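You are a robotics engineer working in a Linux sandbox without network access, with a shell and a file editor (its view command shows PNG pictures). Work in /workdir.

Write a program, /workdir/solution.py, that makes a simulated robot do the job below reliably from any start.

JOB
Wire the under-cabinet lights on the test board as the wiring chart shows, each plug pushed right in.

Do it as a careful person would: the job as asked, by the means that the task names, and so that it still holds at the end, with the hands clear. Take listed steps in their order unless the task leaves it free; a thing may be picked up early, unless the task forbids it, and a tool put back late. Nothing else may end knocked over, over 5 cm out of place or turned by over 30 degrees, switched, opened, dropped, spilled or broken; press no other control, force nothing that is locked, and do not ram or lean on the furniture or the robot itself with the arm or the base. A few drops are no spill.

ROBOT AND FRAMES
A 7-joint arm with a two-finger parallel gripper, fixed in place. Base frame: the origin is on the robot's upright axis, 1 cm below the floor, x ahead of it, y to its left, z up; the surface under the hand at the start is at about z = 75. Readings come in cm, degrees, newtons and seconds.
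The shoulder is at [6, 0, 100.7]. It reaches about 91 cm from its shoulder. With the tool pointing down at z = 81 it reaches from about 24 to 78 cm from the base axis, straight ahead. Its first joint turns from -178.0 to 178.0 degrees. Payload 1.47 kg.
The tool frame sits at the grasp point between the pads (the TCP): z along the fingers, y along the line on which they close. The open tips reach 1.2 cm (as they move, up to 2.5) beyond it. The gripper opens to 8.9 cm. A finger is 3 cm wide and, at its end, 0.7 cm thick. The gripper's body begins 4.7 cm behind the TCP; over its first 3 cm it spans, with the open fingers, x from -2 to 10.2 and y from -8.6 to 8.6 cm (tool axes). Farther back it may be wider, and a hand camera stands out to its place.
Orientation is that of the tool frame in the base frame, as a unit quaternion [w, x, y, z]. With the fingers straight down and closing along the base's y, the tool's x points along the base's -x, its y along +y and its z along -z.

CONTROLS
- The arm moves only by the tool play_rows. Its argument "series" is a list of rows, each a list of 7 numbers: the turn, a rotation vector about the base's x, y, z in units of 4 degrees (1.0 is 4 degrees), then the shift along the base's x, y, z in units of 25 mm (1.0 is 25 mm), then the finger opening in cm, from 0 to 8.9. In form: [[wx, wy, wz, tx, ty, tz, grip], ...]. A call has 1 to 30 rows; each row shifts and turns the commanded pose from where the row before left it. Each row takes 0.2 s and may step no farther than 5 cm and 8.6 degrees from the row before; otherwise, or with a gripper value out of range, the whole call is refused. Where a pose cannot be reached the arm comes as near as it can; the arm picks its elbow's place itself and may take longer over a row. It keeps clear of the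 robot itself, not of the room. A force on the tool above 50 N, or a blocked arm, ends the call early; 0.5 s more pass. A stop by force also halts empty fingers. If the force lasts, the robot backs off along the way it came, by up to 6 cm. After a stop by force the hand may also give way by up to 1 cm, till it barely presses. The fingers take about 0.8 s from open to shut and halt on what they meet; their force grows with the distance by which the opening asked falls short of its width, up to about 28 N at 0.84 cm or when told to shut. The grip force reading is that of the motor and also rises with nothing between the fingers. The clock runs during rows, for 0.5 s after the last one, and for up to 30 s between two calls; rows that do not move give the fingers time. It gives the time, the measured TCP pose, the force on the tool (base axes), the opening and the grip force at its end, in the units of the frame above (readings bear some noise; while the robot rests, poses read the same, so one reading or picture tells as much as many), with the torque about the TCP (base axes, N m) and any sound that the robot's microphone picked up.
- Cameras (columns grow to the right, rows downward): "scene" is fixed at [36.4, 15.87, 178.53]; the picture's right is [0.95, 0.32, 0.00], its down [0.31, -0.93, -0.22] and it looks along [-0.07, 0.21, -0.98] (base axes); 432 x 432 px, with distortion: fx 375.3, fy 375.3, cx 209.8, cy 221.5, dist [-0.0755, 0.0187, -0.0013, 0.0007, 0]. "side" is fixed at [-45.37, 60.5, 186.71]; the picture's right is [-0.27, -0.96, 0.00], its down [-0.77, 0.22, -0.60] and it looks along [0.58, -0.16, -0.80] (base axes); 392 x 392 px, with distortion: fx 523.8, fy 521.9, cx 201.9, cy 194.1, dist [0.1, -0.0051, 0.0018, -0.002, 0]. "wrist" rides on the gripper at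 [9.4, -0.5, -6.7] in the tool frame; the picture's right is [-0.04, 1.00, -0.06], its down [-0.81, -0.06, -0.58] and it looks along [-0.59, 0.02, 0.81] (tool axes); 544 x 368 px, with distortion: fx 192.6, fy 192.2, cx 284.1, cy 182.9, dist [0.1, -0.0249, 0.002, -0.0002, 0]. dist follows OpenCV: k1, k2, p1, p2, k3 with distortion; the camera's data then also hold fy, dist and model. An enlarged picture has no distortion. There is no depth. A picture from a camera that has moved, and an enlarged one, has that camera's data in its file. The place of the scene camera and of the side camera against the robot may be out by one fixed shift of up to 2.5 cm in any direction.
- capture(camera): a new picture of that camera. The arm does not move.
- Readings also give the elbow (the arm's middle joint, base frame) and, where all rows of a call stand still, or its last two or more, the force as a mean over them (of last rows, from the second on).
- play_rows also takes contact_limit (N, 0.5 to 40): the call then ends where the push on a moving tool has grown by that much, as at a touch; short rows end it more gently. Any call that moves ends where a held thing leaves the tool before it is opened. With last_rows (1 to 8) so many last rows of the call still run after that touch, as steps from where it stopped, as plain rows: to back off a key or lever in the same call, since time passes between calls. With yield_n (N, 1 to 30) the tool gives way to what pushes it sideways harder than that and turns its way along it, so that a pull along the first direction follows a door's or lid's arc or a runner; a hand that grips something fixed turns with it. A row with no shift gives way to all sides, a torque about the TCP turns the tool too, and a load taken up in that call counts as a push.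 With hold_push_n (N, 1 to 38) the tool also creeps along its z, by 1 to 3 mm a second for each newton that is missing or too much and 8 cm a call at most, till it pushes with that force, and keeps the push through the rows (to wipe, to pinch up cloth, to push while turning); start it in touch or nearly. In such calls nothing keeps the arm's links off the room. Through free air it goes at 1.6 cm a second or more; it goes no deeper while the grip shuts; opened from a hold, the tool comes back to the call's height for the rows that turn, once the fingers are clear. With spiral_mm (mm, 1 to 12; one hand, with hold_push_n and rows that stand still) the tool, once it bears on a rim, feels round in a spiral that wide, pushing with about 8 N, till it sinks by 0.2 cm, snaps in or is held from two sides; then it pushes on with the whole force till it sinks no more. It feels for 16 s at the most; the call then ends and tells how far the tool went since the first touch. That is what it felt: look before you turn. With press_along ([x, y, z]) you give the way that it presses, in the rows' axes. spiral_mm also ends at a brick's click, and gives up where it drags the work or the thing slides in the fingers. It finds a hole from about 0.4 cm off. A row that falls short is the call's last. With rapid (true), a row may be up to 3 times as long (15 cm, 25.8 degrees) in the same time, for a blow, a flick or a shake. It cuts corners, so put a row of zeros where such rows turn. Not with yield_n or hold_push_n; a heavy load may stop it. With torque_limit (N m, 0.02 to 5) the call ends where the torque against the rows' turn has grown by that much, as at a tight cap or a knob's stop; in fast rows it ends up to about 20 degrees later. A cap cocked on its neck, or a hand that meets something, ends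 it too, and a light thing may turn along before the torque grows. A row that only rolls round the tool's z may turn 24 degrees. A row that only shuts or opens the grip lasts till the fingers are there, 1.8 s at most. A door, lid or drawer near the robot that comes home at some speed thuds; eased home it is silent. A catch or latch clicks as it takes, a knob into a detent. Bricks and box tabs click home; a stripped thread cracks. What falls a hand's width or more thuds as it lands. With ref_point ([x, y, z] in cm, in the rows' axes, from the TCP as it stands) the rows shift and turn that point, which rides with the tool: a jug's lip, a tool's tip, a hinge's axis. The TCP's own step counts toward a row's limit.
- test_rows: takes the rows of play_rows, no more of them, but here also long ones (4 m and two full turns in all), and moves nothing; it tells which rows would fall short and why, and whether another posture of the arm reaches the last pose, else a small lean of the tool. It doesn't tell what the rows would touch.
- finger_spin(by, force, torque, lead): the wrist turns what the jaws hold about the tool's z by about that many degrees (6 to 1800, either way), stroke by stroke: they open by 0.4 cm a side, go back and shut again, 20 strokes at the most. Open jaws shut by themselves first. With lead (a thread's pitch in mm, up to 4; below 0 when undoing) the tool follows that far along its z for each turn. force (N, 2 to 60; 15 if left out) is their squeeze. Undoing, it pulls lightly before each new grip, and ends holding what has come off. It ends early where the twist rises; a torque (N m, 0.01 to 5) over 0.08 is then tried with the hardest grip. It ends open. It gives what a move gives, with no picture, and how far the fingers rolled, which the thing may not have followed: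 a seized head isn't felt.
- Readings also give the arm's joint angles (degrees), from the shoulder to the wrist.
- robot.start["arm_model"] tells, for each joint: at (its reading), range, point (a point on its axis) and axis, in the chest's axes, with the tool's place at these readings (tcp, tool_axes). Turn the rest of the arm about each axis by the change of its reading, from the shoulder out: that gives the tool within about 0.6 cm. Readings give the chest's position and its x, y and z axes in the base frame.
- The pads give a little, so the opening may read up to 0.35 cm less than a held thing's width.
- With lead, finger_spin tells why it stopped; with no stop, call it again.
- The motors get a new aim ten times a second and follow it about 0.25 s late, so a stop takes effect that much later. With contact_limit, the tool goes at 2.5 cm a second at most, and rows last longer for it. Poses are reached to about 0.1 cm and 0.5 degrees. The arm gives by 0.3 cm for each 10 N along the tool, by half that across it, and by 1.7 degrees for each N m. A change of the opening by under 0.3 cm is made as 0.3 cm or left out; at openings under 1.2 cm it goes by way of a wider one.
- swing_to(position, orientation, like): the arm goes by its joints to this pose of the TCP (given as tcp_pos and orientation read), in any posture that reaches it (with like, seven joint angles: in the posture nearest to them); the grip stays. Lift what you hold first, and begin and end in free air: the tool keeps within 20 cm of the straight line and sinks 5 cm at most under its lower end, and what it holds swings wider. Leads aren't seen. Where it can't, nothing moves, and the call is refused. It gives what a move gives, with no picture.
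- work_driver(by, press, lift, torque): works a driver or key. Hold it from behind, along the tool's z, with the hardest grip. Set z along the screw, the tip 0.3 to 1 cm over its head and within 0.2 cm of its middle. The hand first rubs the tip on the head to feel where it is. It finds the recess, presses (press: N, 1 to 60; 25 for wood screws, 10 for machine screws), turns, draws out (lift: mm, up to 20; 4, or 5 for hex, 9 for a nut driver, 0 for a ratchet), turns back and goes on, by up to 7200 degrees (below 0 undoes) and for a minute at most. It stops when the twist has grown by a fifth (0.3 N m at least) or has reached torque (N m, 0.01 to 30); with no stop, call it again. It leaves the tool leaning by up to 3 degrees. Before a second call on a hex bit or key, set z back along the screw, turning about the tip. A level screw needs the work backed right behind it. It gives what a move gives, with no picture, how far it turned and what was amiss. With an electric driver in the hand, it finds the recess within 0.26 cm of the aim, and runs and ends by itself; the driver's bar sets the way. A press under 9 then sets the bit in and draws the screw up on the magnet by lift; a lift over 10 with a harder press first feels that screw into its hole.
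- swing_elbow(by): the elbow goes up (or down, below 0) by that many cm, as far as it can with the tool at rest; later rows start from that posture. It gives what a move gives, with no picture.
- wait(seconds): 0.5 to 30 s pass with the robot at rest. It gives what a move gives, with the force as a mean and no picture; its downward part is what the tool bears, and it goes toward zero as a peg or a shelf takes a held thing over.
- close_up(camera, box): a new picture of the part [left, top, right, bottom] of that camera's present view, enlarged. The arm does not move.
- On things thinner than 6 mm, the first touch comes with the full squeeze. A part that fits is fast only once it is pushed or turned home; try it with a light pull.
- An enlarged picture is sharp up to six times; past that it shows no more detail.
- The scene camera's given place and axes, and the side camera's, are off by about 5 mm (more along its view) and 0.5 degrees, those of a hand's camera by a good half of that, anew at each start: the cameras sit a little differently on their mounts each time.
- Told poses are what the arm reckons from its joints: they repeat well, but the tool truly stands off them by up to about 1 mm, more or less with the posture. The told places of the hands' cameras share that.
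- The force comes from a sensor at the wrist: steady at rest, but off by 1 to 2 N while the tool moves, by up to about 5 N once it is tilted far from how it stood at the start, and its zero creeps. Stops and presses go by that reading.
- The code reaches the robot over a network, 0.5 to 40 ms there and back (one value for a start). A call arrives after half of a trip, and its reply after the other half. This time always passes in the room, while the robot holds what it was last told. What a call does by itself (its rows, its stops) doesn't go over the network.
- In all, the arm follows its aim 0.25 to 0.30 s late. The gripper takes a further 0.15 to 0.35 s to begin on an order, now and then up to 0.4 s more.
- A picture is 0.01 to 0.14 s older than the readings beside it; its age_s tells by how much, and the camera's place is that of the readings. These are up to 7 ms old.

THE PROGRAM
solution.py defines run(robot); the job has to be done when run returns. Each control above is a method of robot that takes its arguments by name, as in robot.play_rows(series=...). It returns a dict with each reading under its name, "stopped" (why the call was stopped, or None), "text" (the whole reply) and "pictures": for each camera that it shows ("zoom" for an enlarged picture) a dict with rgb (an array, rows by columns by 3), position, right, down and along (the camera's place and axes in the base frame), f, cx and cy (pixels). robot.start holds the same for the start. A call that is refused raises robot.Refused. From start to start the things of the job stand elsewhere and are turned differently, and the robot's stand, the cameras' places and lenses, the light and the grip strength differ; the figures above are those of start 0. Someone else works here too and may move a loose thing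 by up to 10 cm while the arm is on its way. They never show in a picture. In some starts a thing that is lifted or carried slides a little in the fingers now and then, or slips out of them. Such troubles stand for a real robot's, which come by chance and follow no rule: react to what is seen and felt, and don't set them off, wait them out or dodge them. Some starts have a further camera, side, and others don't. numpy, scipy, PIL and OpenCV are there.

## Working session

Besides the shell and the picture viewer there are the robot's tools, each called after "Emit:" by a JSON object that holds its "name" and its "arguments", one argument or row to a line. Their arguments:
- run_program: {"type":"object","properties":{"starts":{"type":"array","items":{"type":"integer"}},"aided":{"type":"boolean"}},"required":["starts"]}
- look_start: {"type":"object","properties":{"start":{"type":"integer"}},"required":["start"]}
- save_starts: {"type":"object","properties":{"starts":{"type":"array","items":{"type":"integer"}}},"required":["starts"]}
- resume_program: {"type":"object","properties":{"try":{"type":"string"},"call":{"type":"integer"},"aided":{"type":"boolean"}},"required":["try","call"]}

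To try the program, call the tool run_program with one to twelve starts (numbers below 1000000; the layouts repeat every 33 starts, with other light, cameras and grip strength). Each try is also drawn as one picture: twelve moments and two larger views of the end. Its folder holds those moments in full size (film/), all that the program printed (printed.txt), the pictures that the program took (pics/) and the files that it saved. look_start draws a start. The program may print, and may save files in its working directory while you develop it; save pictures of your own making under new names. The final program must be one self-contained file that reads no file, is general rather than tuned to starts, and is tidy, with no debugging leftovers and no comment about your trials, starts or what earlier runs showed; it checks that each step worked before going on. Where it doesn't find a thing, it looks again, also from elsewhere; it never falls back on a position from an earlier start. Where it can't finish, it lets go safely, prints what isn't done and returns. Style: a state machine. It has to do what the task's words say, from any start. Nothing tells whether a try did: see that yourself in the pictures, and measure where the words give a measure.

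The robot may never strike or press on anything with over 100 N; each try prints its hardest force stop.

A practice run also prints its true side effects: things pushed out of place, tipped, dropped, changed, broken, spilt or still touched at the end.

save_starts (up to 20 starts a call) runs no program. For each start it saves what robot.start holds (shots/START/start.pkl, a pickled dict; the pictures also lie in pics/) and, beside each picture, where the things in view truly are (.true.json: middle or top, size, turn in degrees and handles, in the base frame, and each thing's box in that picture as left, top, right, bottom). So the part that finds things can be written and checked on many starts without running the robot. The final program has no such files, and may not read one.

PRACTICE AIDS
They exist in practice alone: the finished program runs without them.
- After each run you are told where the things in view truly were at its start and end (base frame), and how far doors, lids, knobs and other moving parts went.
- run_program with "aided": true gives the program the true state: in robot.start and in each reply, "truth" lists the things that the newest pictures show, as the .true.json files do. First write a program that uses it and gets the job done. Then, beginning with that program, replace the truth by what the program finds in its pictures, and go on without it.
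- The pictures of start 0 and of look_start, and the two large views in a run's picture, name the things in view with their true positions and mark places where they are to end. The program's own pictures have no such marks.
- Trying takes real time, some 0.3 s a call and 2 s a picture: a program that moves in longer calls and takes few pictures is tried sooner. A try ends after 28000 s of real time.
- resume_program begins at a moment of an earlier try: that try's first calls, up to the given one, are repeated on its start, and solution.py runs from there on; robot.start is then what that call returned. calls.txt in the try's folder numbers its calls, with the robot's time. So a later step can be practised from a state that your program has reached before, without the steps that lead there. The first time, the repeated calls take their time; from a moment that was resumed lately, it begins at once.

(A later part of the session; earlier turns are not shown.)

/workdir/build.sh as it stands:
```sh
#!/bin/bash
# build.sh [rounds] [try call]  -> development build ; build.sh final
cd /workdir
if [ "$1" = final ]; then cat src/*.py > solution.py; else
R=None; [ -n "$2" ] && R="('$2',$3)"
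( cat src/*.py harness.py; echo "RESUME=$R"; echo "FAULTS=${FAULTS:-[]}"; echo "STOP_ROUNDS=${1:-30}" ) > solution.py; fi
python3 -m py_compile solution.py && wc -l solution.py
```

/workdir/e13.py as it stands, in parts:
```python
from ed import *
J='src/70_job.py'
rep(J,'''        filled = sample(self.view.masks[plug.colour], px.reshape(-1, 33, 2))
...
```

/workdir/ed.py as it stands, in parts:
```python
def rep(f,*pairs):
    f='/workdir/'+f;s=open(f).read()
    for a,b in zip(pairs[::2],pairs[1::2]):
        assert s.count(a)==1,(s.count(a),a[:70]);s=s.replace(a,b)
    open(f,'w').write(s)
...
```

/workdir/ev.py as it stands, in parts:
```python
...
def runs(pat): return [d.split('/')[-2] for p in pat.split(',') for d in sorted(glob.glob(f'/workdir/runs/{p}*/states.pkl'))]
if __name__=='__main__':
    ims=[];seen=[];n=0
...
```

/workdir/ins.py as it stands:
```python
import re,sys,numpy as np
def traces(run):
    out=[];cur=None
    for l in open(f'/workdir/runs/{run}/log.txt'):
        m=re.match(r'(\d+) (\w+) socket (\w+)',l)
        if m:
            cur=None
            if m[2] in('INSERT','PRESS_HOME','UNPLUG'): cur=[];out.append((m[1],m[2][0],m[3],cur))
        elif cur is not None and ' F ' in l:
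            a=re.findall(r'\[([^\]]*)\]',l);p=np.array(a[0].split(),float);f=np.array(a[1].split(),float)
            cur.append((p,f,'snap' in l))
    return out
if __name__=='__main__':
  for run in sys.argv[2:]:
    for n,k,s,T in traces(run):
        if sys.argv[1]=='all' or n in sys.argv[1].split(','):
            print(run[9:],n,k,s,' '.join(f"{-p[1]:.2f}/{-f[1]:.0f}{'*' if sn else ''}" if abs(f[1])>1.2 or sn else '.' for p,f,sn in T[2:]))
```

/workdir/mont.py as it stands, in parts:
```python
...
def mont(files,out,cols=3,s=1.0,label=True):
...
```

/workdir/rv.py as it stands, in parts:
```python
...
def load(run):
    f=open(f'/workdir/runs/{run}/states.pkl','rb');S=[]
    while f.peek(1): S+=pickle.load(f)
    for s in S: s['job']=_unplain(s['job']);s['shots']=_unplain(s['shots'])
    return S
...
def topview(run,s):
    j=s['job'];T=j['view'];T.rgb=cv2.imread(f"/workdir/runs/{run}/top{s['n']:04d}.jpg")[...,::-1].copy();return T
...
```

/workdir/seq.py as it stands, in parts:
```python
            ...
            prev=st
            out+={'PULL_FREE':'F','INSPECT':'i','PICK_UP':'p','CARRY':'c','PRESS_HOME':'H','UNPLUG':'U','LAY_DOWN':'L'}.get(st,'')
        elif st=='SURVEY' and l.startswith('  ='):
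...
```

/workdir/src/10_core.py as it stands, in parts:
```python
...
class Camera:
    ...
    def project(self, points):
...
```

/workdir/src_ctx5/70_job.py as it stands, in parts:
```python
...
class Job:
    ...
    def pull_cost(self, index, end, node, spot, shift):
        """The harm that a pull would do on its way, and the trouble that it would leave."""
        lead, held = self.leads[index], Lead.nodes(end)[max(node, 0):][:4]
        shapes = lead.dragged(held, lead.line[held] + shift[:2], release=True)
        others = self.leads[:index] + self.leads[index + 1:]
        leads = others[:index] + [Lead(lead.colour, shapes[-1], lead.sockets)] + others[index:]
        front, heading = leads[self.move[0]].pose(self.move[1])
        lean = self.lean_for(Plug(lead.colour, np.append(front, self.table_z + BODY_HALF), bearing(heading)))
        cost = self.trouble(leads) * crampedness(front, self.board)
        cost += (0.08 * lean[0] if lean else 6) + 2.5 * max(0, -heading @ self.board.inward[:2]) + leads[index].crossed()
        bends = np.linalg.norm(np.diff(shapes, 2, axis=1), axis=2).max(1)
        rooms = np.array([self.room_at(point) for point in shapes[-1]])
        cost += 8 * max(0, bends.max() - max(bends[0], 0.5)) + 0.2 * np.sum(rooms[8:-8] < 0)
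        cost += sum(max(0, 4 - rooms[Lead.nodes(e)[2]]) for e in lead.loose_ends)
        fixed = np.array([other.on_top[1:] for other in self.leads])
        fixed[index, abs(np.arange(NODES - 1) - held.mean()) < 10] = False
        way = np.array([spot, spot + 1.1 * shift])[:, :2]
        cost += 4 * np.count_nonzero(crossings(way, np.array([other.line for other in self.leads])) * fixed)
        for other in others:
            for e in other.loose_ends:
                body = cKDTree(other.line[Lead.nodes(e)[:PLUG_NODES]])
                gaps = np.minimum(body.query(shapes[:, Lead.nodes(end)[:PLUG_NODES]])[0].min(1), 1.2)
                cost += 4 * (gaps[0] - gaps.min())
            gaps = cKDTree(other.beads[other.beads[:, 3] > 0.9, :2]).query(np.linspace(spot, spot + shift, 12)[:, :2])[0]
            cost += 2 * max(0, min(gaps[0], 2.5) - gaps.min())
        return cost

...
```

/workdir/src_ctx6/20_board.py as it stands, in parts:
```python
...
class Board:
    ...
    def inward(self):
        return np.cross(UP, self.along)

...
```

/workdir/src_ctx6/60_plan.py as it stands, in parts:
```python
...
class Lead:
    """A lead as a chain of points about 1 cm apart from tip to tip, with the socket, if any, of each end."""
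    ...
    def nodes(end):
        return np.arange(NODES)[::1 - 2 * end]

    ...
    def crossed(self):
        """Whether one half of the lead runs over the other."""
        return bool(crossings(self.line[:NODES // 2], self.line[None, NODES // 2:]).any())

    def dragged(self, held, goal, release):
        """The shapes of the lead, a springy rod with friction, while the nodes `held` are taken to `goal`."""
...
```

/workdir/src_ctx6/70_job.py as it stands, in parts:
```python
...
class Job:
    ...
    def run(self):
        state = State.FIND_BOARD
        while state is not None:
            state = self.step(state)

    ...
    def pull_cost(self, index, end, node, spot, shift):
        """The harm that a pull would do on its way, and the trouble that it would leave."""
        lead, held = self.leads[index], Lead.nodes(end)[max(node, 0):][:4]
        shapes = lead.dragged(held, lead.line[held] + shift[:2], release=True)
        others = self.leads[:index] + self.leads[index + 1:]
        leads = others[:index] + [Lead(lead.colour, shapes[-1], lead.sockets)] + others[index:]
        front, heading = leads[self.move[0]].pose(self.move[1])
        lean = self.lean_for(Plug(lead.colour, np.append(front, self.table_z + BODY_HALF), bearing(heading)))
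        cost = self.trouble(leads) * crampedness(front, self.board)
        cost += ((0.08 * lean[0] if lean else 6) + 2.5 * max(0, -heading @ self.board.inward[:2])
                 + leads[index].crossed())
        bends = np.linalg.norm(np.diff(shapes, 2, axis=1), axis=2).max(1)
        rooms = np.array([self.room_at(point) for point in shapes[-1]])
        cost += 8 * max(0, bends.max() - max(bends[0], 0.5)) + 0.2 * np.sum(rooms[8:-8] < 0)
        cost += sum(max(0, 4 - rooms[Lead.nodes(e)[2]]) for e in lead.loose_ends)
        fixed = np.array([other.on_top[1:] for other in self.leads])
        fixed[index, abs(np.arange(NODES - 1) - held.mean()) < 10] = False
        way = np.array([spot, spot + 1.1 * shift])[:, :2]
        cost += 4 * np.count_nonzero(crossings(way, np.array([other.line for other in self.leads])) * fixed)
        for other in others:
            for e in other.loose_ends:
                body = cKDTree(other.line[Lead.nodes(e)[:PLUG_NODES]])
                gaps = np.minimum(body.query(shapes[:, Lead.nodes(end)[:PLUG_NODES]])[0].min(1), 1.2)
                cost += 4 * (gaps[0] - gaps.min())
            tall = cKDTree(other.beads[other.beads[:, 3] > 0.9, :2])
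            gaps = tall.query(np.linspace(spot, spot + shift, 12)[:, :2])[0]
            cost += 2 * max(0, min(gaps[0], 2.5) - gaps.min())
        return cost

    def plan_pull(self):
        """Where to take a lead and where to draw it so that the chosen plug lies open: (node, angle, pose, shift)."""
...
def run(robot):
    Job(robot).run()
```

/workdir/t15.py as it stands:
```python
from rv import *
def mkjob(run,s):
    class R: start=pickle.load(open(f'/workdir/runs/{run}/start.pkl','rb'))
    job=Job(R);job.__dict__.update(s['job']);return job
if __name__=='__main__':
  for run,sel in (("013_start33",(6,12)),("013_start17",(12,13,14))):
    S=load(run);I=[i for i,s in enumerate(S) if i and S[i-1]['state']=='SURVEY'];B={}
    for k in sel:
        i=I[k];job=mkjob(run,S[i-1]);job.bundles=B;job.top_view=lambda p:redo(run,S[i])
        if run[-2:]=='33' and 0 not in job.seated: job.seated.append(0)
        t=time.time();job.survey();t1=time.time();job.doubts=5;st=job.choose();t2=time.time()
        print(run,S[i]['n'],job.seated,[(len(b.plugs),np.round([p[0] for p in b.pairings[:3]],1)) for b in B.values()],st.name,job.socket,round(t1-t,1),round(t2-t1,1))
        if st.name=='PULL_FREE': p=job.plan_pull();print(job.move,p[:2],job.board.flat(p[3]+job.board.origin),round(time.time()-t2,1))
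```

Emit:
{"name": "run_program", "arguments": {
  "starts": [4009,4010],
  "aided": true
}}

```text
start 4009: the program ran to its end; ended at 958 s after 785 calls; force stops 0; side effects: none; picture: runs/038_start4009/film.png
truly, at the start (base frame, cm): black lead middle [6.8, 50.6, 74.3]; black lead plug middle [8.3, 62.9, 74.5], turned -21.0 degrees; black lead plug middle [15.7, 56.3, 74.5], turned -31.0 degrees; black lead middle [13.1, 50.0, 74.4]; black lead plug middle [21.0, 61.4, 74.5], turned -20.0 degrees; black lead plug middle [20.7, 51.4, 74.5], turned -43.0 degrees; white lead middle [26.2, 35.1, 74.4]; white lead plug middle [24.1, 44.9, 74.5], turned -23.0 degrees; white lead plug middle [31.6, 46.3, 74.5], turned 0.0 degrees; white lead middle [34.1, 38.9, 74.4]; white lead plug middle [41.4, 47.6, 74.5], turned -50.0 degrees; white lead plug middle [41.7, 44.5, 74.5], turned -38.0 degrees; white lead middle [41.7, 34.7, 74.1]; white lead plug middle [52.6, 40.0, 74.5], turned -70.0 degrees; white lead plug middle [52.0, 29.0, 74.5], turned -104.0 degrees; white lead middle [55.1, 10.8, 74.1]
truly, at the end (base frame, cm): black lead middle [14.7, 58.7, 75.4]; black lead plug middle [18.6, 68.8, 77.0], turned -38.0 degrees; black lead plug middle [23.6, 64.8, 76.9], turned -38.0 degrees; black lead middle [26.4, 49.6, 75.4]; black lead plug middle [27.0, 62.1, 76.9], turned -38.0 degrees; black lead plug middle [39.2, 52.4, 76.9], turned -39.0 degrees; white lead middle [31.5, 45.1, 75.4]; white lead plug middle [33.2, 57.3, 76.9], turned -38.0 degrees; white lead plug middle [44.1, 48.6, 76.9], turned -38.0 degrees; white lead middle [42.0, 37.7, 75.3]; white lead plug middle [41.7, 50.5, 76.9], turned -38.0 degrees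; white lead plug middle [55.0, 39.9, 76.9], turned -39.0 degrees; white lead middle [48.3, 32.9, 75.3]; white lead plug middle [46.6, 46.6, 77.0], turned -38.0 degrees; white lead plug middle [62.2, 34.4, 76.9], turned -39.0 degrees; white lead middle [52.6, 30.0, 75.6]
All six leads are plugged in as the chart shows.

start 4010: the program ran to its end; ended at 1733 s after 1466 calls; force stops 0; side effects: none; picture: runs/038_start4010/film.png
truly, at the start (base frame, cm): black lead middle [18.0, 61.5, 73.5]; black lead plug middle [26.3, 64.7, 73.8], turned -59.0 degrees; black lead plug middle [27.7, 66.6, 73.8], turned -81.0 degrees; black lead middle [22.4, 44.6, 73.7]; black lead plug middle [27.7, 56.8, 73.8], turned -32.0 degrees; black lead plug middle [30.6, 47.0, 73.9], turned -66.0 degrees; white lead middle [32.0, 44.9, 73.6]; white lead plug middle [41.8, 51.2, 73.8], turned -76.0 degrees; white lead plug middle [43.5, 44.2, 73.8], turned -77.0 degrees; white lead middle [44.8, 25.6, 73.4]; white lead plug middle [53.6, 34.4, 73.8], turned -60.0 degrees; white lead plug middle [52.5, 28.3, 73.8], turned -35.0 degrees; white lead middle [47.5, 21.6, 73.6]; white lead plug middle [55.1, 33.0, 73.8], turned -48.0 degrees; white lead plug middle [57.2, 21.7, 73.8], turned -36.0 degrees; white lead middle [58.3, -1.8, 73.4]
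truly, at the end (base frame, cm): black lead middle [29.7, 55.4, 74.5]; black lead plug middle [36.5, 63.0, 76.2], turned -51.0 degrees; black lead plug middle [40.4, 57.9, 76.2], turned -52.0 degrees; black lead middle [41.5, 41.3, 74.6]; black lead plug middle [43.2, 54.6, 76.3], turned -51.0 degrees; black lead plug middle [52.8, 42.3, 76.3], turned -52.0 degrees; white lead middle [44.2, 36.3, 74.7]; white lead plug middle [48.1, 48.4, 76.3], turned -51.0 degrees; white lead plug middle [56.8, 37.5, 76.2], turned -52.0 degrees; white lead middle [52.7, 26.9, 74.7]; white lead plug middle [54.9, 39.9, 76.2], turned -51.0 degrees; white lead plug middle [65.6, 26.6, 76.3], turned -52.0 degrees; white lead middle [57.2, 21.5, 74.6]; white lead plug middle [58.8, 35.0, 76.2], turned -51.0 degrees; white lead plug middle [71.2, 19.6, 76.2], turned -52.0 degrees; white lead middle [60.9, 17.5, 74.9]
All six leads are plugged in as the chart shows.
```

```bash
cd /workdir && python3 seq.py 038; python3 seq.py 020_start17; cat > t44.py <<'E'
# planned pulls drawn over their surveys: hold (red dot), shift (arrow), expected shape (green)
from ev import *
def pulls(run):
    S=load(run);last=None
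    for i,s in enumerate(S):
        if i and S[i-1]['state']=='SURVEY': last=s
        if s['state']=='PULL_FREE': yield s,last
def show(run,s,last):
    job=mkjob(run,s);T=topview(run,last);job.view=T;im=bgr(T);seen={};pc=job.pull_cost
    def spy(index,end,node,spot,shift,*a): c=pc(index,end,node,spot,shift,*a);seen[(node,*spot,*shift)]=(index,end,c);return c
    job.pull_cost=spy;node,angle,(spot,axes),shift=job.plan_pull()[:4];index,end,c=seen[(node,*spot,*shift)]
    P=lambda l:np.int32(T.project(np.column_stack([np.array(l)[:,:2],np.full(len(l),job.table_z+0.4)])))
    lead=job.leads[index];held=Lead.nodes(end)[max(node,0):][:4]
    cv2.polylines(im,[P(lead.line)],False,(0,200,255),1);cv2.polylines(im,[P(lead.dragged(held,lead.line[held]+shift[:2],True)[-1])],False,(0,160,0),2)
    a,b=P([spot,spot+shift]);cv2.arrowedLine(im,tuple(a),tuple(b),(0,0,255),2);cv2.circle(im,tuple(a),5,(0,0,255),-1)
    im=cv2.getRectSubPix(im,(440,440),(int(a[0]),int(a[1])+70));cv2.putText(im,f"{run[9:]} {s['n']} n{node} c{c:.1f}",(4,28),0,0.9,(255,0,0),2);return im
if __name__=='__main__':
    L=[(run,*p) for run in runs(sys.argv[1]) for p in pulls(run)][slice(*map(int,sys.argv[2].split(':')))]
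    mont([show(*x) for x in L],'v/a.png',7,0.58)
E
python3 t44.py 038_start4010 2:23
```

```text
start4009  [0]<w0,4>10 [1]<w0,4>7 [2]<w0,4>9 [3]<w0,4>5 [4]<w0,4>F [5]<w0,4>F [6]<w0,4>3 [7]<w0,4>F [8]<b#3><w0,4> [9]<b14,21>6 [10]<b14,20>F [11]<b13,19>2 [12]<b12,31>4 [13]<b12,46>F [14]<b11,50>1 [15]<b10,54>0 [16]<b10,54>11 [17]<b10,54>F [18]<b9,54>8 [19]<b8,54>  5.5 348 MB [+++++] depth -0.2 -0.0
start4010  [0]F [1]10 [2]5 [3]F [4]7 [5]9 [6]6 [7]3' [8]4 [9]2 [10]F [11]F [12]F [13]F [14]F [15]F [16]F [17]i [18]11 [19]8 [20]F [21]F [22]F [23]ip [24]F [25]F [26]ip [27]ip [28]<w0,6>F [29]<w0,6>ip [30]<w0,5>F [31]<w0,5>ip [32]<w0,5>F [33]<w0,5>1 [34]<w0,4>F [35]<w0,4>F [36]<w0,4>F [37]<w0,4>0 [38]<w0,4>  5.1 353 MB [+++++] depth -0.1 0.1
start17  [0]11 [1]W6F [2]8 [3]9 [4]5 [5]6 [6]3 [7]7 [8]10 [9]4 [10]2 [11]F [12]1 [13]F [14]0'' [15]  4.3 288 MB [+++++] depth -0.2 -0.0
```

View /workdir/v/a.png

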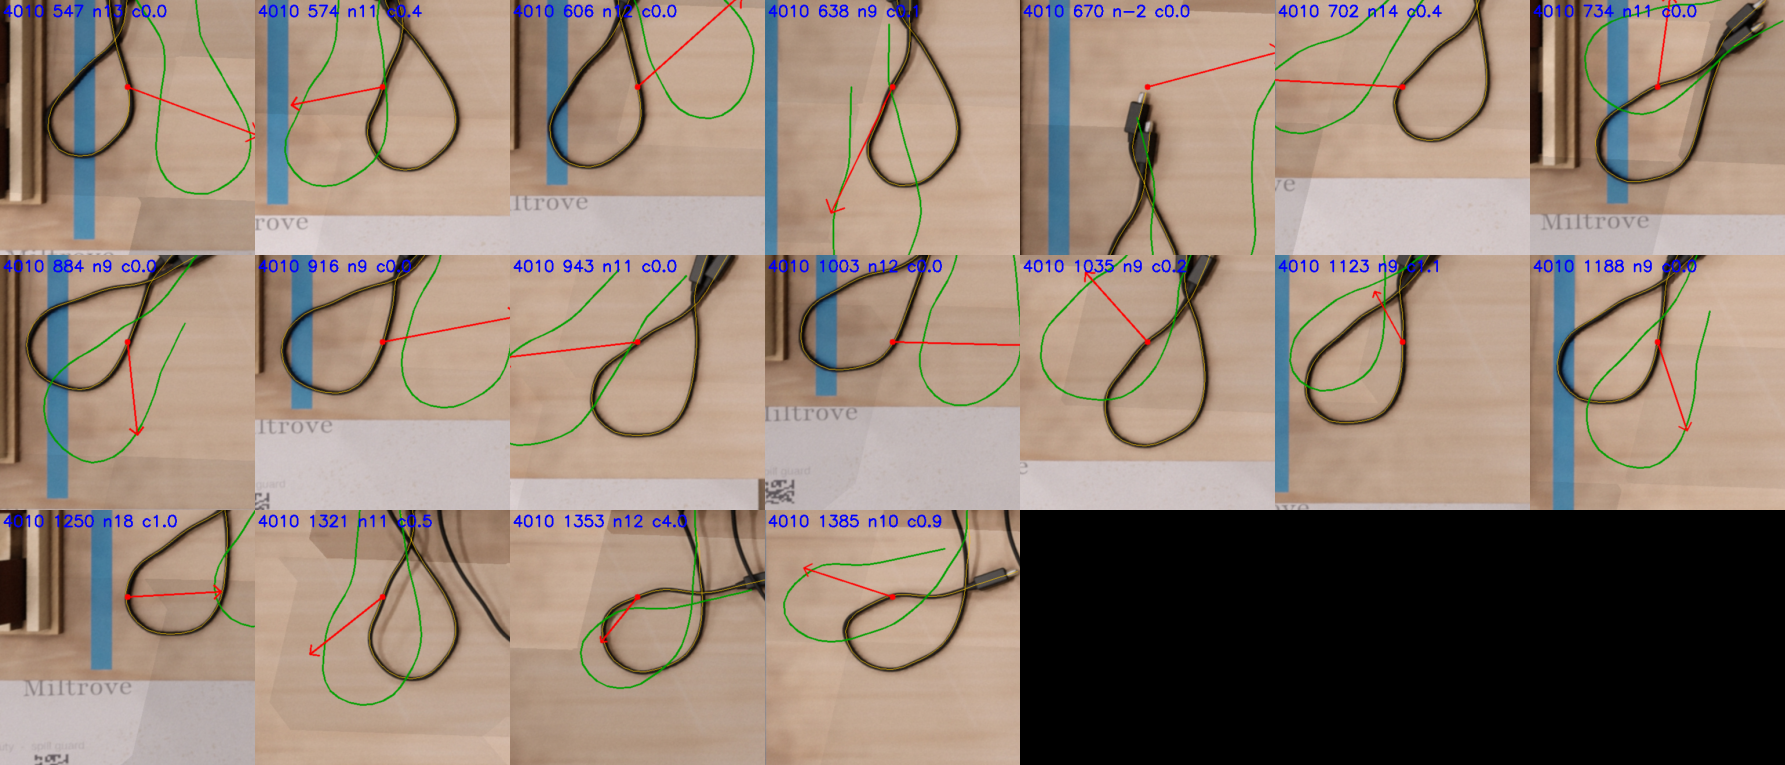

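```bash
cd /workdir && python3 - <<'E'
from ed import *
rep('src/70_job.py','''        cost += ((0.08 * lean[0] if lean else 6) + 2.5 * max(0, -heading @ self.board.inward[:2])
                 + leads[index].crossed())
''','''        cost += (0.08 * lean[0] if lean else 6) + 2.5 * max(0, -heading @ self.board.inward[:2])
        # A plug that has to pass the other end of its own loose lead catches on it and only drags it along.
        cost += leads[index].crossed() + 5 * (len(lead.loose_ends) == 2 and leads[index].crossed() != lead.crossed())
''')
E
./build.sh 30 038_start4010 547; python3 t44.py 038_start4010 2:16
```

```text
1926 solution.py
```

View /workdir/v/a.png

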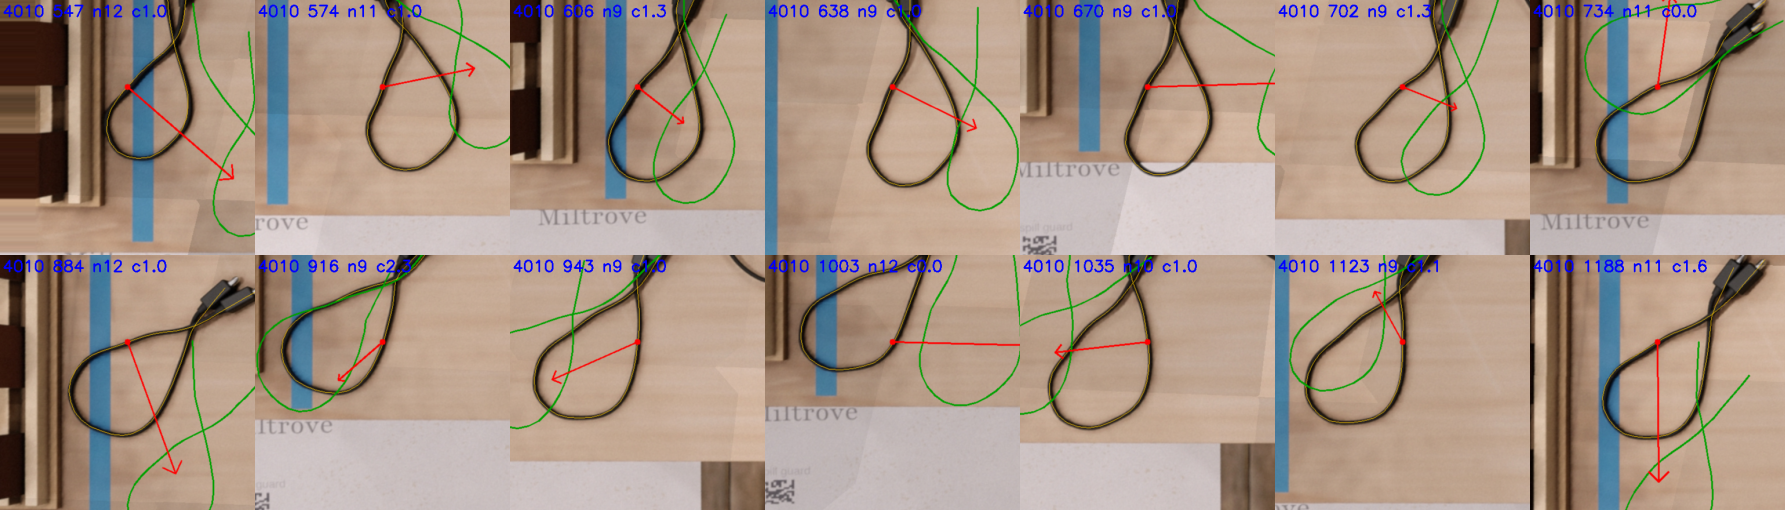

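Emit:
{"name": "resume_program", "arguments": {
  "try": "038_start4010",
  "call": 547,
  "aided": true
}}

```text
start 4010: the program ran to its end; ended at 920 s after 239 calls; force stops 0; side effects: none; picture: runs/039_start4010/film.png
truly, at the start (base frame, cm): black lead middle [18.0, 61.5, 73.5]; black lead plug middle [26.3, 64.7, 73.8], turned -59.0 degrees; black lead plug middle [27.7, 66.6, 73.8], turned -81.0 degrees; black lead middle [22.4, 44.6, 73.7]; black lead plug middle [27.7, 56.8, 73.8], turned -32.0 degrees; black lead plug middle [30.6, 47.0, 73.9], turned -66.0 degrees; white lead middle [32.0, 44.9, 73.6]; white lead plug middle [41.8, 51.2, 73.8], turned -76.0 degrees; white lead plug middle [43.5, 44.2, 73.8], turned -77.0 degrees; white lead middle [44.8, 25.6, 73.4]; white lead plug middle [53.6, 34.4, 73.8], turned -60.0 degrees; white lead plug middle [52.5, 28.3, 73.8], turned -35.0 degrees; white lead middle [47.5, 21.6, 73.6]; white lead plug middle [55.1, 33.0, 73.8], turned -48.0 degrees; white lead plug middle [57.2, 21.7, 73.8], turned -36.0 degrees; white lead middle [58.3, -1.8, 73.4]
truly, at the end (base frame, cm): black lead middle [34.5, 52.3, 75.1]; black lead plug middle [36.5, 62.9, 76.3], turned -51.0 degrees; black lead plug middle [40.5, 57.9, 76.3], turned -52.0 degrees; black lead middle [41.5, 41.3, 74.6]; black lead plug middle [43.2, 54.6, 76.3], turned -51.0 degrees; black lead plug middle [52.8, 42.3, 76.3], turned -52.0 degrees; white lead middle [44.2, 36.3, 74.7]; white lead plug middle [48.1, 48.4, 76.3], turned -51.0 degrees; white lead plug middle [56.8, 37.5, 76.2], turned -52.0 degrees; white lead middle [52.7, 26.9, 74.7]; white lead plug middle [54.9, 39.9, 76.2], turned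 -51.0 degrees; white lead plug middle [65.6, 26.6, 76.3], turned -52.0 degrees; white lead middle [57.2, 21.5, 74.6]; white lead plug middle [58.8, 35.0, 76.2], turned -51.0 degrees; white lead plug middle [71.2, 19.6, 76.2], turned -52.0 degrees; white lead middle [60.9, 17.5, 74.9]
All six leads are plugged in as the chart shows.
```

```bash
cd /workdir && grep -E '^[0-9]+ (PULL_FREE|INSERT|LAY|UNPLUG)|RESULT' runs/039_start4010/log.txt | cut -d' ' -f2- | tr '\n' ';'; ./build.sh 45 038_start4010 638
```

```text
PULL_FREE socket 1 t 630.1;PULL_FREE socket 0 t 665.8;INSERT socket 11 t 731.8;INSERT socket 8 t 786.6;INSERT socket 0 t 840.2;INSERT socket 1 t 894.7;[(0, 1), (2, 4), (3, 6), (5, 9), (7, 10)] depth -0.1 0.1;1926 solution.py
```

Emit:
{"name": "resume_program", "arguments": {
  "try": "038_start4010",
  "call": 638,
  "aided": true
}}

```text
start 4010: the program ran to its end; ended at 1000 s after 223 calls; force stops 0; side effects: none; picture: runs/040_start4010/film.png
truly, at the start (base frame, cm): black lead middle [18.0, 61.5, 73.5]; black lead plug middle [26.3, 64.7, 73.8], turned -59.0 degrees; black lead plug middle [27.7, 66.6, 73.8], turned -81.0 degrees; black lead middle [22.4, 44.6, 73.7]; black lead plug middle [27.7, 56.8, 73.8], turned -32.0 degrees; black lead plug middle [30.6, 47.0, 73.9], turned -66.0 degrees; white lead middle [32.0, 44.9, 73.6]; white lead plug middle [41.8, 51.2, 73.8], turned -76.0 degrees; white lead plug middle [43.5, 44.2, 73.8], turned -77.0 degrees; white lead middle [44.8, 25.6, 73.4]; white lead plug middle [53.6, 34.4, 73.8], turned -60.0 degrees; white lead plug middle [52.5, 28.3, 73.8], turned -35.0 degrees; white lead middle [47.5, 21.6, 73.6]; white lead plug middle [55.1, 33.0, 73.8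], turned -48.0 degrees; white lead plug middle [57.2, 21.7, 73.8], turned -36.0 degrees; white lead middle [58.3, -1.8, 73.4]
truly, at the end (base frame, cm): black lead middle [31.3, 54.7, 74.8]; black lead plug middle [40.5, 57.9, 76.3], turned -52.0 degrees; black lead plug middle [36.5, 62.9, 76.3], turned -51.0 degrees; black lead middle [41.5, 41.3, 74.6]; black lead plug middle [43.2, 54.6, 76.3], turned -51.0 degrees; black lead plug middle [52.8, 42.3, 76.3], turned -52.0 degrees; white lead middle [44.2, 36.3, 74.7]; white lead plug middle [48.1, 48.4, 76.3], turned -51.0 degrees; white lead plug middle [56.8, 37.5, 76.2], turned -52.0 degrees; white lead middle [52.7, 26.9, 74.7]; white lead plug middle [54.9, 39.9, 76.2], turned -51.0 degrees; white lead plug middle [65.6, 26.6, 76.3], turned -52.0 degrees; white lead middle [57.2, 21.5, 74.6]; white lead plug middle [58.8, 35.0, 76.2], turned -51.0 degrees; white lead plug middle [71.2, 19.6, 76.2], turned -52.0 degrees; white lead middle [60.9, 17.5, 74.9]
All six leads are plugged in as the chart shows.
```

```bash
cd /workdir && ./build.sh 45 038_start4010 943
```

```text
1926 solution.py
```

Emit:
{"name": "resume_program", "arguments": {
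  "try": "038_start4010",
  "call": 943,
  "aided": true
}}

```text
start 4010: the program ran to its end; ended at 1452 s after 281 calls; force stops 0; side effects: none; picture: runs/041_start4010/film.png
truly, at the start (base frame, cm): black lead middle [18.0, 61.5, 73.5]; black lead plug middle [26.3, 64.7, 73.8], turned -59.0 degrees; black lead plug middle [27.7, 66.6, 73.8], turned -81.0 degrees; black lead middle [22.4, 44.6, 73.7]; black lead plug middle [27.7, 56.8, 73.8], turned -32.0 degrees; black lead plug middle [30.6, 47.0, 73.9], turned -66.0 degrees; white lead middle [32.0, 44.9, 73.6]; white lead plug middle [41.8, 51.2, 73.8], turned -76.0 degrees; white lead plug middle [43.5, 44.2, 73.8], turned -77.0 degrees; white lead middle [44.8, 25.6, 73.4]; white lead plug middle [53.6, 34.4, 73.8], turned -60.0 degrees; white lead plug middle [52.5, 28.3, 73.8], turned -35.0 degrees; white lead middle [47.5, 21.6, 73.6]; white lead plug middle [55.1, 33.0, 73.8], turned -48.0 degrees; white lead plug middle [57.2, 21.7, 73.8], turned -36.0 degrees; white lead middle [58.3, -1.8, 73.4]
truly, at the end (base frame, cm): black lead middle [29.7, 55.8, 74.7]; black lead plug middle [36.5, 62.9, 76.3], turned -51.0 degrees; black lead plug middle [40.5, 58.0, 76.3], turned -52.0 degrees; black lead middle [41.5, 41.3, 74.6]; black lead plug middle [43.2, 54.6, 76.3], turned -51.0 degrees; black lead plug middle [52.8, 42.3, 76.2], turned -52.0 degrees; white lead middle [44.2, 36.3, 74.7]; white lead plug middle [48.1, 48.4, 76.3], turned -51.0 degrees; white lead plug middle [56.8, 37.5, 76.2], turned -52.0 degrees; white lead middle [52.7, 26.9, 74.7]; white lead plug middle [54.9, 39.9, 76.2], turned -51.0 degrees; white lead plug middle [65.6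, 26.6, 76.3], turned -52.0 degrees; white lead middle [57.2, 21.5, 74.6]; white lead plug middle [58.8, 35.0, 76.2], turned -51.0 degrees; white lead plug middle [71.2, 19.6, 76.2], turned -52.0 degrees; white lead middle [60.9, 17.5, 74.9]
All six leads are plugged in as the chart shows.
```

```bash
cd /workdir && for r in 040 041; do grep -E '^[0-9]+ (PULL_FREE|PICK_UP|INSERT|LAY|UNPLUG)' runs/${r}_start4010/log.txt | cut -d' ' -f2,4 | tr '\n' ';'; tail -1 runs/${r}_start4010/log.txt; done
```

```text
PULL_FREE 1;PICK_UP 1;INSERT 1;PICK_UP 0;INSERT 0;PICK_UP 11;INSERT 11;PICK_UP 8;INSERT 8;RESULT [(0, 1), (2, 4), (3, 6), (5, 9), (7, 10)] depth -0.1 0.1
PULL_FREE 0;PULL_FREE 0;PICK_UP 0;PULL_FREE 0;PICK_UP 1;INSERT 1;PULL_FREE 0;PULL_FREE 0;PICK_UP 0;INSERT 0;RESULT [(0, 1), (2, 4), (3, 6), (5, 9), (7, 10)] depth -0.1 0.1
```

```bash
cd /workdir && ./build.sh final && diff final_v1.py solution.py; cp solution.py final_v2.py; md5sum solution.py; awk 'length>120' solution.py | wc -l
```

```text
1820 solution.py
1583,1584c1583,1585
<         cost += ((0.08 * lean[0] if lean else 6) + 2.5 * max(0, -heading @ self.board.inward[:2])
<                  + leads[index].crossed())
---
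>         cost += (0.08 * lean[0] if lean else 6) + 2.5 * max(0, -heading @ self.board.inward[:2])
>         # A plug that has to pass the other end of its own loose lead catches on it and only drags it along.
>         cost += leads[index].crossed() + 5 * (len(lead.loose_ends) == 2 and leads[index].crossed() != lead.crossed())
37db6be0749eb5b16c88b5ab99c9284c  solution.py
0
```

Emit:
{"name": "run_program", "arguments": {
  "starts": [4042,4043,4015,4016,4017,4018,4019]
}}

```text
start 4042: the program ran to its end; ended at 1001 s after 907 calls; force stops 0; side effects: none; picture: runs/042_start4042/film.png
truly, at the start (base frame, cm): black lead middle [6.7, 50.6, 74.3]; black lead plug middle [8.3, 62.9, 74.5], turned -21.0 degrees; black lead plug middle [15.7, 56.3, 74.5], turned -31.0 degrees; black lead middle [13.1, 50.0, 74.4]; black lead plug middle [21.0, 61.4, 74.5], turned -20.0 degrees; black lead plug middle [20.7, 51.4, 74.5], turned -43.0 degrees; white lead middle [26.2, 35.1, 74.4]; white lead plug middle [24.1, 44.9, 74.5], turned -23.0 degrees; white lead plug middle [31.6, 46.3, 74.5], turned 0.0 degrees; white lead middle [34.1, 38.9, 74.4]; white lead plug middle [41.4, 47.6, 74.5], turned -50.0 degrees; white lead plug middle [41.7, 44.5, 74.5], turned -38.0 degrees; white lead middle [41.7, 34.7, 74.1]; white lead plug middle [52.6, 40.0, 74.5], turned -70.0 degrees; white lead plug middle [52.0, 29.0, 74.5], turned -104.0 degrees; white lead middle [55.1, 10.8, 74.1]
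truly, at the end (base frame, cm): black lead middle [14.7, 58.7, 75.4]; black lead plug middle [18.6, 68.8, 76.9], turned -39.0 degrees; black lead plug middle [23.6, 64.8, 77.0], turned -38.0 degrees; black lead middle [25.9, 50.2, 75.4]; black lead plug middle [27.0, 62.2, 76.9], turned -39.0 degrees; black lead plug middle [39.2, 52.5, 77.0], turned -39.0 degrees; white lead middle [31.5, 45.1, 75.4]; white lead plug middle [33.1, 57.3, 77.0], turned -38.0 degrees; white lead plug middle [44.1, 48.6, 77.0], turned -38.0 degrees; white lead middle [41.5, 38.3, 75.7]; white lead plug middle [41.6, 50.5, 77.0], turned -39.0 degrees; white lead plug middle [55.1, 39.9, 77.0], turned -39.0 degrees; white lead middle [48.2, 33.0, 75.3]; white lead plug middle [46.6, 46.6, 76.9], turned -38.0 degrees; white lead plug middle [62.2, 34.4, 76.9], turned -39.0 degrees; white lead middle [52.6, 30.0, 75.6]
All six leads are plugged in as the chart shows.

start 4043: the program ran to its end; ended at 1113 s after 877 calls; force stops 0; side effects: none; picture: runs/042_start4043/film.png
truly, at the start (base frame, cm): black lead middle [18.0, 61.5, 73.5]; black lead plug middle [26.3, 64.7, 73.8], turned -59.0 degrees; black lead plug middle [27.7, 66.6, 73.8], turned -81.0 degrees; black lead middle [22.4, 44.6, 73.7]; black lead plug middle [27.7, 56.8, 73.8], turned -32.0 degrees; black lead plug middle [30.6, 47.0, 73.9], turned -66.0 degrees; white lead middle [32.0, 44.9, 73.6]; white lead plug middle [41.8, 51.2, 73.8], turned -76.0 degrees; white lead plug middle [43.5, 44.2, 73.8], turned -77.0 degrees; white lead middle [44.8, 25.6, 73.4]; white lead plug middle [53.6, 34.4, 73.8], turned -60.0 degrees; white lead plug middle [52.5, 28.3, 73.8], turned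 -35.0 degrees; white lead middle [47.5, 21.6, 73.6]; white lead plug middle [55.1, 33.0, 73.8], turned -48.0 degrees; white lead plug middle [57.2, 21.7, 73.8], turned -36.0 degrees; white lead middle [58.3, -1.8, 73.4]
truly, at the end (base frame, cm): black lead middle [30.1, 54.9, 74.6]; black lead plug middle [36.5, 63.0, 76.3], turned -51.0 degrees; black lead plug middle [40.5, 58.0, 76.2], turned -52.0 degrees; black lead middle [41.4, 41.4, 74.7]; black lead plug middle [43.2, 54.6, 76.3], turned -51.0 degrees; black lead plug middle [52.9, 42.4, 76.3], turned -52.0 degrees; white lead middle [44.1, 36.4, 74.5]; white lead plug middle [48.1, 48.4, 76.2], turned -51.0 degrees; white lead plug middle [56.8, 37.5, 76.2], turned -51.0 degrees; white lead middle [57.4, 21.6, 74.7]; white lead plug middle [58.8, 35.0, 76.2], turned -51.0 degrees; white lead plug middle [71.2, 19.6, 76.3], turned -52.0 degrees; white lead middle [51.6, 28.9, 74.9]; white lead plug middle [54.9, 39.9, 76.3], turned -51.0 degrees; white lead plug middle [65.5, 26.6, 76.3], turned -53.0 degrees; white lead middle [60.8, 17.6, 74.8]
All six leads are plugged in as the chart shows.

start 4015: the program ran to its end; ended at 723 s after 681 calls; force stops 0; side effects: none; picture: runs/042_start4015/film.png
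truly, at the start (base frame, cm): black lead middle [5.7, 40.5, 73.9]; black lead plug middle [13.1, 51.8, 74.3], turned -45.0 degrees; black lead plug middle [15.0, 40.8, 74.3], turned -38.0 degrees; black lead middle [24.3, 39.6, 74.1]; black lead plug middle [28.6, 50.1, 74.3], turned -42.0 degrees; black lead plug middle [33.9, 45.2, 74.3], turned -40.0 degrees; white lead middle [26.3, 23.9, 74.0]; white lead plug middle [34.0, 34.6, 74.3], turned -45.0 degrees; white lead plug middle [36.2, 25.7, 74.3], turned -55.0 degrees; white lead middle [31.1, 32.2, 74.1]; white lead plug middle [39.5, 38.9, 74.3], turned -71.0 degrees; white lead plug middle [42.4, 32.7, 74.3], turned -68.0 degrees; white lead middle [36.4, 14.6, 73.9]; white lead plug middle [44.1, 23.5, 74.3], turned -42.0 degrees; white lead plug middle [45.2, 18.7, 74.3], turned -47.0 degrees; white lead middle [55.7, 6.0, 73.9]
truly, at the end (base frame, cm): black lead middle [14.1, 53.0, 75.2]; black lead plug middle [18.6, 62.7, 76.7], turned -41.0 degrees; black lead plug middle [23.6, 58.5, 76.7], turned -40.0 degrees; black lead middle [26.3, 42.8, 75.2]; black lead plug middle [26.8, 55.8, 76.7], turned -40.0 degrees; black lead plug middle [38.8, 45.5, 76.7], turned -41.0 degrees; white lead middle [41.0, 30.2, 75.1]; white lead plug middle [41.1, 43.5, 76.7], turned -40.0 degrees; white lead plug middle [54.1, 32.5, 76.7], turned -41.0 degrees; white lead middle [31.5, 38.5, 75.0]; white lead plug middle [32.8, 50.7, 76.7], turned -40.0 degrees; white lead plug middle [43.4, 41.5, 76.7], turned -41.0 degrees; white lead middle [47.2, 25.7, 75.2]; white lead plug middle [45.8, 39.5, 76.7], turned -39.0 degrees; white lead plug middle [61.1, 26.8, 76.7], turned -41.0 degrees; white lead middle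 [51.3, 22.9, 75.3]
All six leads are plugged in as the chart shows.

start 4016: the program ran to its end; ended at 757 s after 711 calls; force stops 0; side effects: none; picture: runs/042_start4016/film.png
truly, at the start (base frame, cm): black lead middle [3.3, 53.2, 75.0]; black lead plug middle [8.2, 63.8, 75.2], turned -45.0 degrees; black lead plug middle [16.2, 53.0, 75.2], turned -79.0 degrees; black lead middle [11.2, 51.9, 74.8]; black lead plug middle [22.4, 53.1, 75.2], turned -98.0 degrees; black lead plug middle [20.9, 50.3, 75.2], turned -75.0 degrees; white lead middle [29.8, 42.1, 74.8]; white lead plug middle [29.5, 55.9, 75.2], turned 4.0 degrees; white lead plug middle [32.6, 47.6, 75.2], turned 42.0 degrees; white lead middle [42.2, 29.0, 74.9]; white lead plug middle [41.4, 35.2, 75.2], turned -36.0 degrees; white lead plug middle [46.6, 42.2, 75.2], turned -13.0 degrees; white lead middle [31.5, 23.0, 74.7]; white lead plug middle [34.7, 34.5, 75.2], turned -39.0 degrees; white lead plug middle [42.5, 27.4, 75.2], turned -43.0 degrees; white lead middle [48.8, 22.2, 75.0]
truly, at the end (base frame, cm): black lead middle [17.4, 58.7, 76.3]; black lead plug middle [21.3, 68.8, 77.7], turned -39.0 degrees; black lead plug middle [26.3, 64.8, 77.7], turned -38.0 degrees; black lead middle [29.4, 49.2, 76.2]; black lead plug middle [29.7, 62.1, 77.7], turned -38.0 degrees; black lead plug middle [41.8, 52.4, 77.7], turned -38.0 degrees; white lead middle [33.8, 45.6, 76.0]; white lead plug middle [35.9, 57.3, 77.7], turned -38.0 degrees; white lead plug middle [46.8, 48.6, 77.7], turned -39.0 degrees; white lead middle [44.9, 37.5, 75.9]; white lead plug middle [44.3, 50.5, 77.6], turned -38.0 degrees; white lead plug middle [57.8, 39.9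, 77.7], turned -39.0 degrees; white lead middle [50.9, 32.8, 76.1]; white lead plug middle [49.3, 46.6, 77.7], turned -38.0 degrees; white lead plug middle [64.8, 34.3, 77.6], turned -39.0 degrees; white lead middle [55.3, 29.8, 76.2]
All six leads are plugged in as the chart shows.

start 4017: the program ran to its end; ended at 701 s after 681 calls; force stops 0; side effects: none; picture: runs/042_start4017/film.png
truly, at the start (base frame, cm): black lead middle [14.2, 37.4, 74.8]; black lead plug middle [10.6, 45.3, 75.1], turned 0.0 degrees; black lead plug middle [15.6, 49.9, 75.1], turned -4.0 degrees; black lead middle [21.7, 29.6, 74.9]; black lead plug middle [26.7, 42.5, 75.1], turned -20.0 degrees; black lead plug middle [28.5, 32.7, 75.2], turned -5.0 degrees; white lead middle [26.5, 31.8, 74.8]; white lead plug middle [35.6, 38.7, 75.1], turned -98.0 degrees; white lead plug middle [35.8, 34.8, 75.1], turned -64.0 degrees; white lead middle [39.6, 19.9, 75.0]; white lead plug middle [43.7, 30.8, 75.1], turned -35.0 degrees; white lead plug middle [43.4, 26.9, 75.2], turned 14.0 degrees; white lead middle [44.2, 16.1, 74.8]; white lead plug middle [49.2, 26.1, 75.2], turned -22.0 degrees; white lead plug middle [55.4, 19.0, 75.1], turned -66.0 degrees; white lead middle [49.5, 3.0, 74.8]
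truly, at the end (base frame, cm): black lead middle [18.8, 46.5, 76.1]; black lead plug middle [22.3, 56.8, 77.7], turned -39.0 degrees; black lead plug middle [27.4, 52.8, 77.6], turned -39.0 degrees; black lead middle [30.0, 37.7, 76.1]; black lead plug middle [30.7, 50.1, 77.6], turned -38.0 degrees; black lead plug middle [42.9, 40.2, 77.6], turned -39.0 degrees; white lead middle [37.8, 31.4, 76.0]; white lead plug middle [36.9, 45.2, 77.6], turned -38.0 degrees; white lead plug middle [47.7, 36.4, 77.6], turned -39.0 degrees; white lead middle [45.7, 25.4, 76.0]; white lead plug middle [45.3, 38.2, 77.6], turned -38.0 degrees; white lead plug middle [58.7, 27.6, 77.6], turned -39.0 degrees; white lead middle [51.9, 20.7, 75.9]; white lead plug middle [50.1, 34.4, 77.6], turned -39.0 degrees; white lead plug middle [65.8, 22.1, 77.6], turned -39.0 degrees; white lead middle [56.1, 17.9, 76.3]
All six leads are plugged in as the chart shows.

start 4018: the program ran to its end; ended at 734 s after 699 calls; force stops 0; side effects: none; picture: runs/042_start4018/film.png
truly, at the start (base frame, cm): black lead middle [11.1, 33.9, 74.0]; black lead plug middle [12.6, 44.5, 75.3], turned -42.0 degrees; black lead plug middle [23.9, 37.8, 75.3], turned -56.0 degrees; black lead middle [20.2, 53.8, 75.0]; black lead plug middle [26.6, 62.6, 75.3], turned -86.0 degrees; black lead plug middle [32.4, 46.1, 75.3], turned -110.0 degrees; white lead middle [35.3, 34.3, 75.0]; white lead plug middle [35.9, 49.2, 75.3], turned -10.0 degrees; white lead plug middle [43.6, 37.9, 75.3], turned -2.0 degrees; white lead middle [40.2, 32.7, 74.9]; white lead plug middle [42.2, 43.6, 75.3], turned -29.0 degrees; white lead plug middle [48.5, 40.1, 75.3], turned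 -29.0 degrees; white lead middle [50.4, 22.0, 74.9]; white lead plug middle [55.4, 31.1, 75.3], turned -47.0 degrees; white lead plug middle [59.4, 29.0, 75.3], turned -42.0 degrees; white lead middle [62.0, 12.3, 74.9]
truly, at the end (base frame, cm): black lead middle [34.4, 44.7, 76.3]; black lead plug middle [35.4, 57.2, 77.8], turned -41.0 degrees; black lead plug middle [47.1, 46.9, 77.8], turned -41.0 degrees; black lead middle [24.3, 54.5, 76.0]; black lead plug middle [27.3, 64.3, 77.8], turned -41.0 degrees; black lead plug middle [32.2, 60.1, 77.7], turned -41.0 degrees; white lead middle [48.5, 32.0, 76.2]; white lead plug middle [49.4, 44.9, 77.7], turned -41.0 degrees; white lead plug middle [62.3, 33.6, 77.7], turned -41.0 degrees; white lead middle [40.1, 39.7, 76.1]; white lead plug middle [41.3, 52.1, 77.8], turned -41.0 degrees; white lead plug middle [51.8, 42.8, 77.7], turned -41.0 degrees; white lead middle [55.3, 26.9, 76.1]; white lead plug middle [54.1, 40.7, 77.7], turned -41.0 degrees; white lead plug middle [69.2, 27.7, 77.8], turned -41.0 degrees; white lead middle [59.2, 24.0, 76.3]
All six leads are plugged in as the chart shows.

start 4019: the program ran to its end; ended at 851 s after 946 calls; force stops 0; side effects: none; picture: runs/042_start4019/film.png
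truly, at the start (base frame, cm): black lead middle [22.7, 49.7, 73.8]; black lead plug middle [23.6, 61.0, 74.0], turned -26.0 degrees; black lead plug middle [32.5, 56.2, 74.0], turned -48.0 degrees; black lead middle [22.3, 38.8, 73.7]; black lead plug middle [28.6, 48.1, 74.0], turned -55.0 degrees; black lead plug middle [33.1, 42.4, 74.0], turned -53.0 degrees; white lead middle [30.4, 36.7, 74.1]; white lead plug middle [33.0, 46.8, 74.0], turned -42.0 degrees; white lead plug middle [41.1, 42.5, 74.0], turned -52.0 degrees; white lead middle [38.6, 31.3, 73.8]; white lead plug middle [47.0, 38.6, 74.0], turned -68.0 degrees; white lead plug middle [49.8, 31.9, 74.0], turned -68.0 degrees; white lead middle [47.9, 28.2, 73.8]; white lead plug middle [56.2, 34.7, 74.0], turned -89.0 degrees; white lead plug middle [60.5, 24.4, 74.0], turned -97.0 degrees; white lead middle [59.2, 12.7, 73.7]
truly, at the end (base frame, cm): black lead middle [27.7, 53.9, 74.9]; black lead plug middle [32.9, 63.7, 76.5], turned -47.0 degrees; black lead plug middle [37.2, 59.0, 76.5], turned -46.0 degrees; black lead middle [37.8, 43.1, 75.0]; black lead plug middle [40.1, 55.8, 76.5], turned -47.0 degrees; black lead plug middle [50.6, 44.4, 76.5], turned -48.0 degrees; white lead middle [43.7, 37.0, 75.0]; white lead plug middle [45.4, 50.1, 76.5], turned -47.0 degrees; white lead plug middle [54.9, 39.8, 76.5], turned -48.0 degrees; white lead middle [51.6, 28.8, 75.0]; white lead plug middle [52.7, 42.1, 76.5], turned -47.0 degrees; white lead plug middle [64.3, 29.5, 76.5], turned -48.0 degrees; white lead middle [56.7, 23.3, 74.9]; white lead plug middle [57.0, 37.4, 76.5], turned -47.0 degrees; white lead plug middle [70.4, 22.9, 76.5], turned -48.0 degrees; white lead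 middle [60.1, 20.2, 75.3]
All six leads are plugged in as the chart shows.
```

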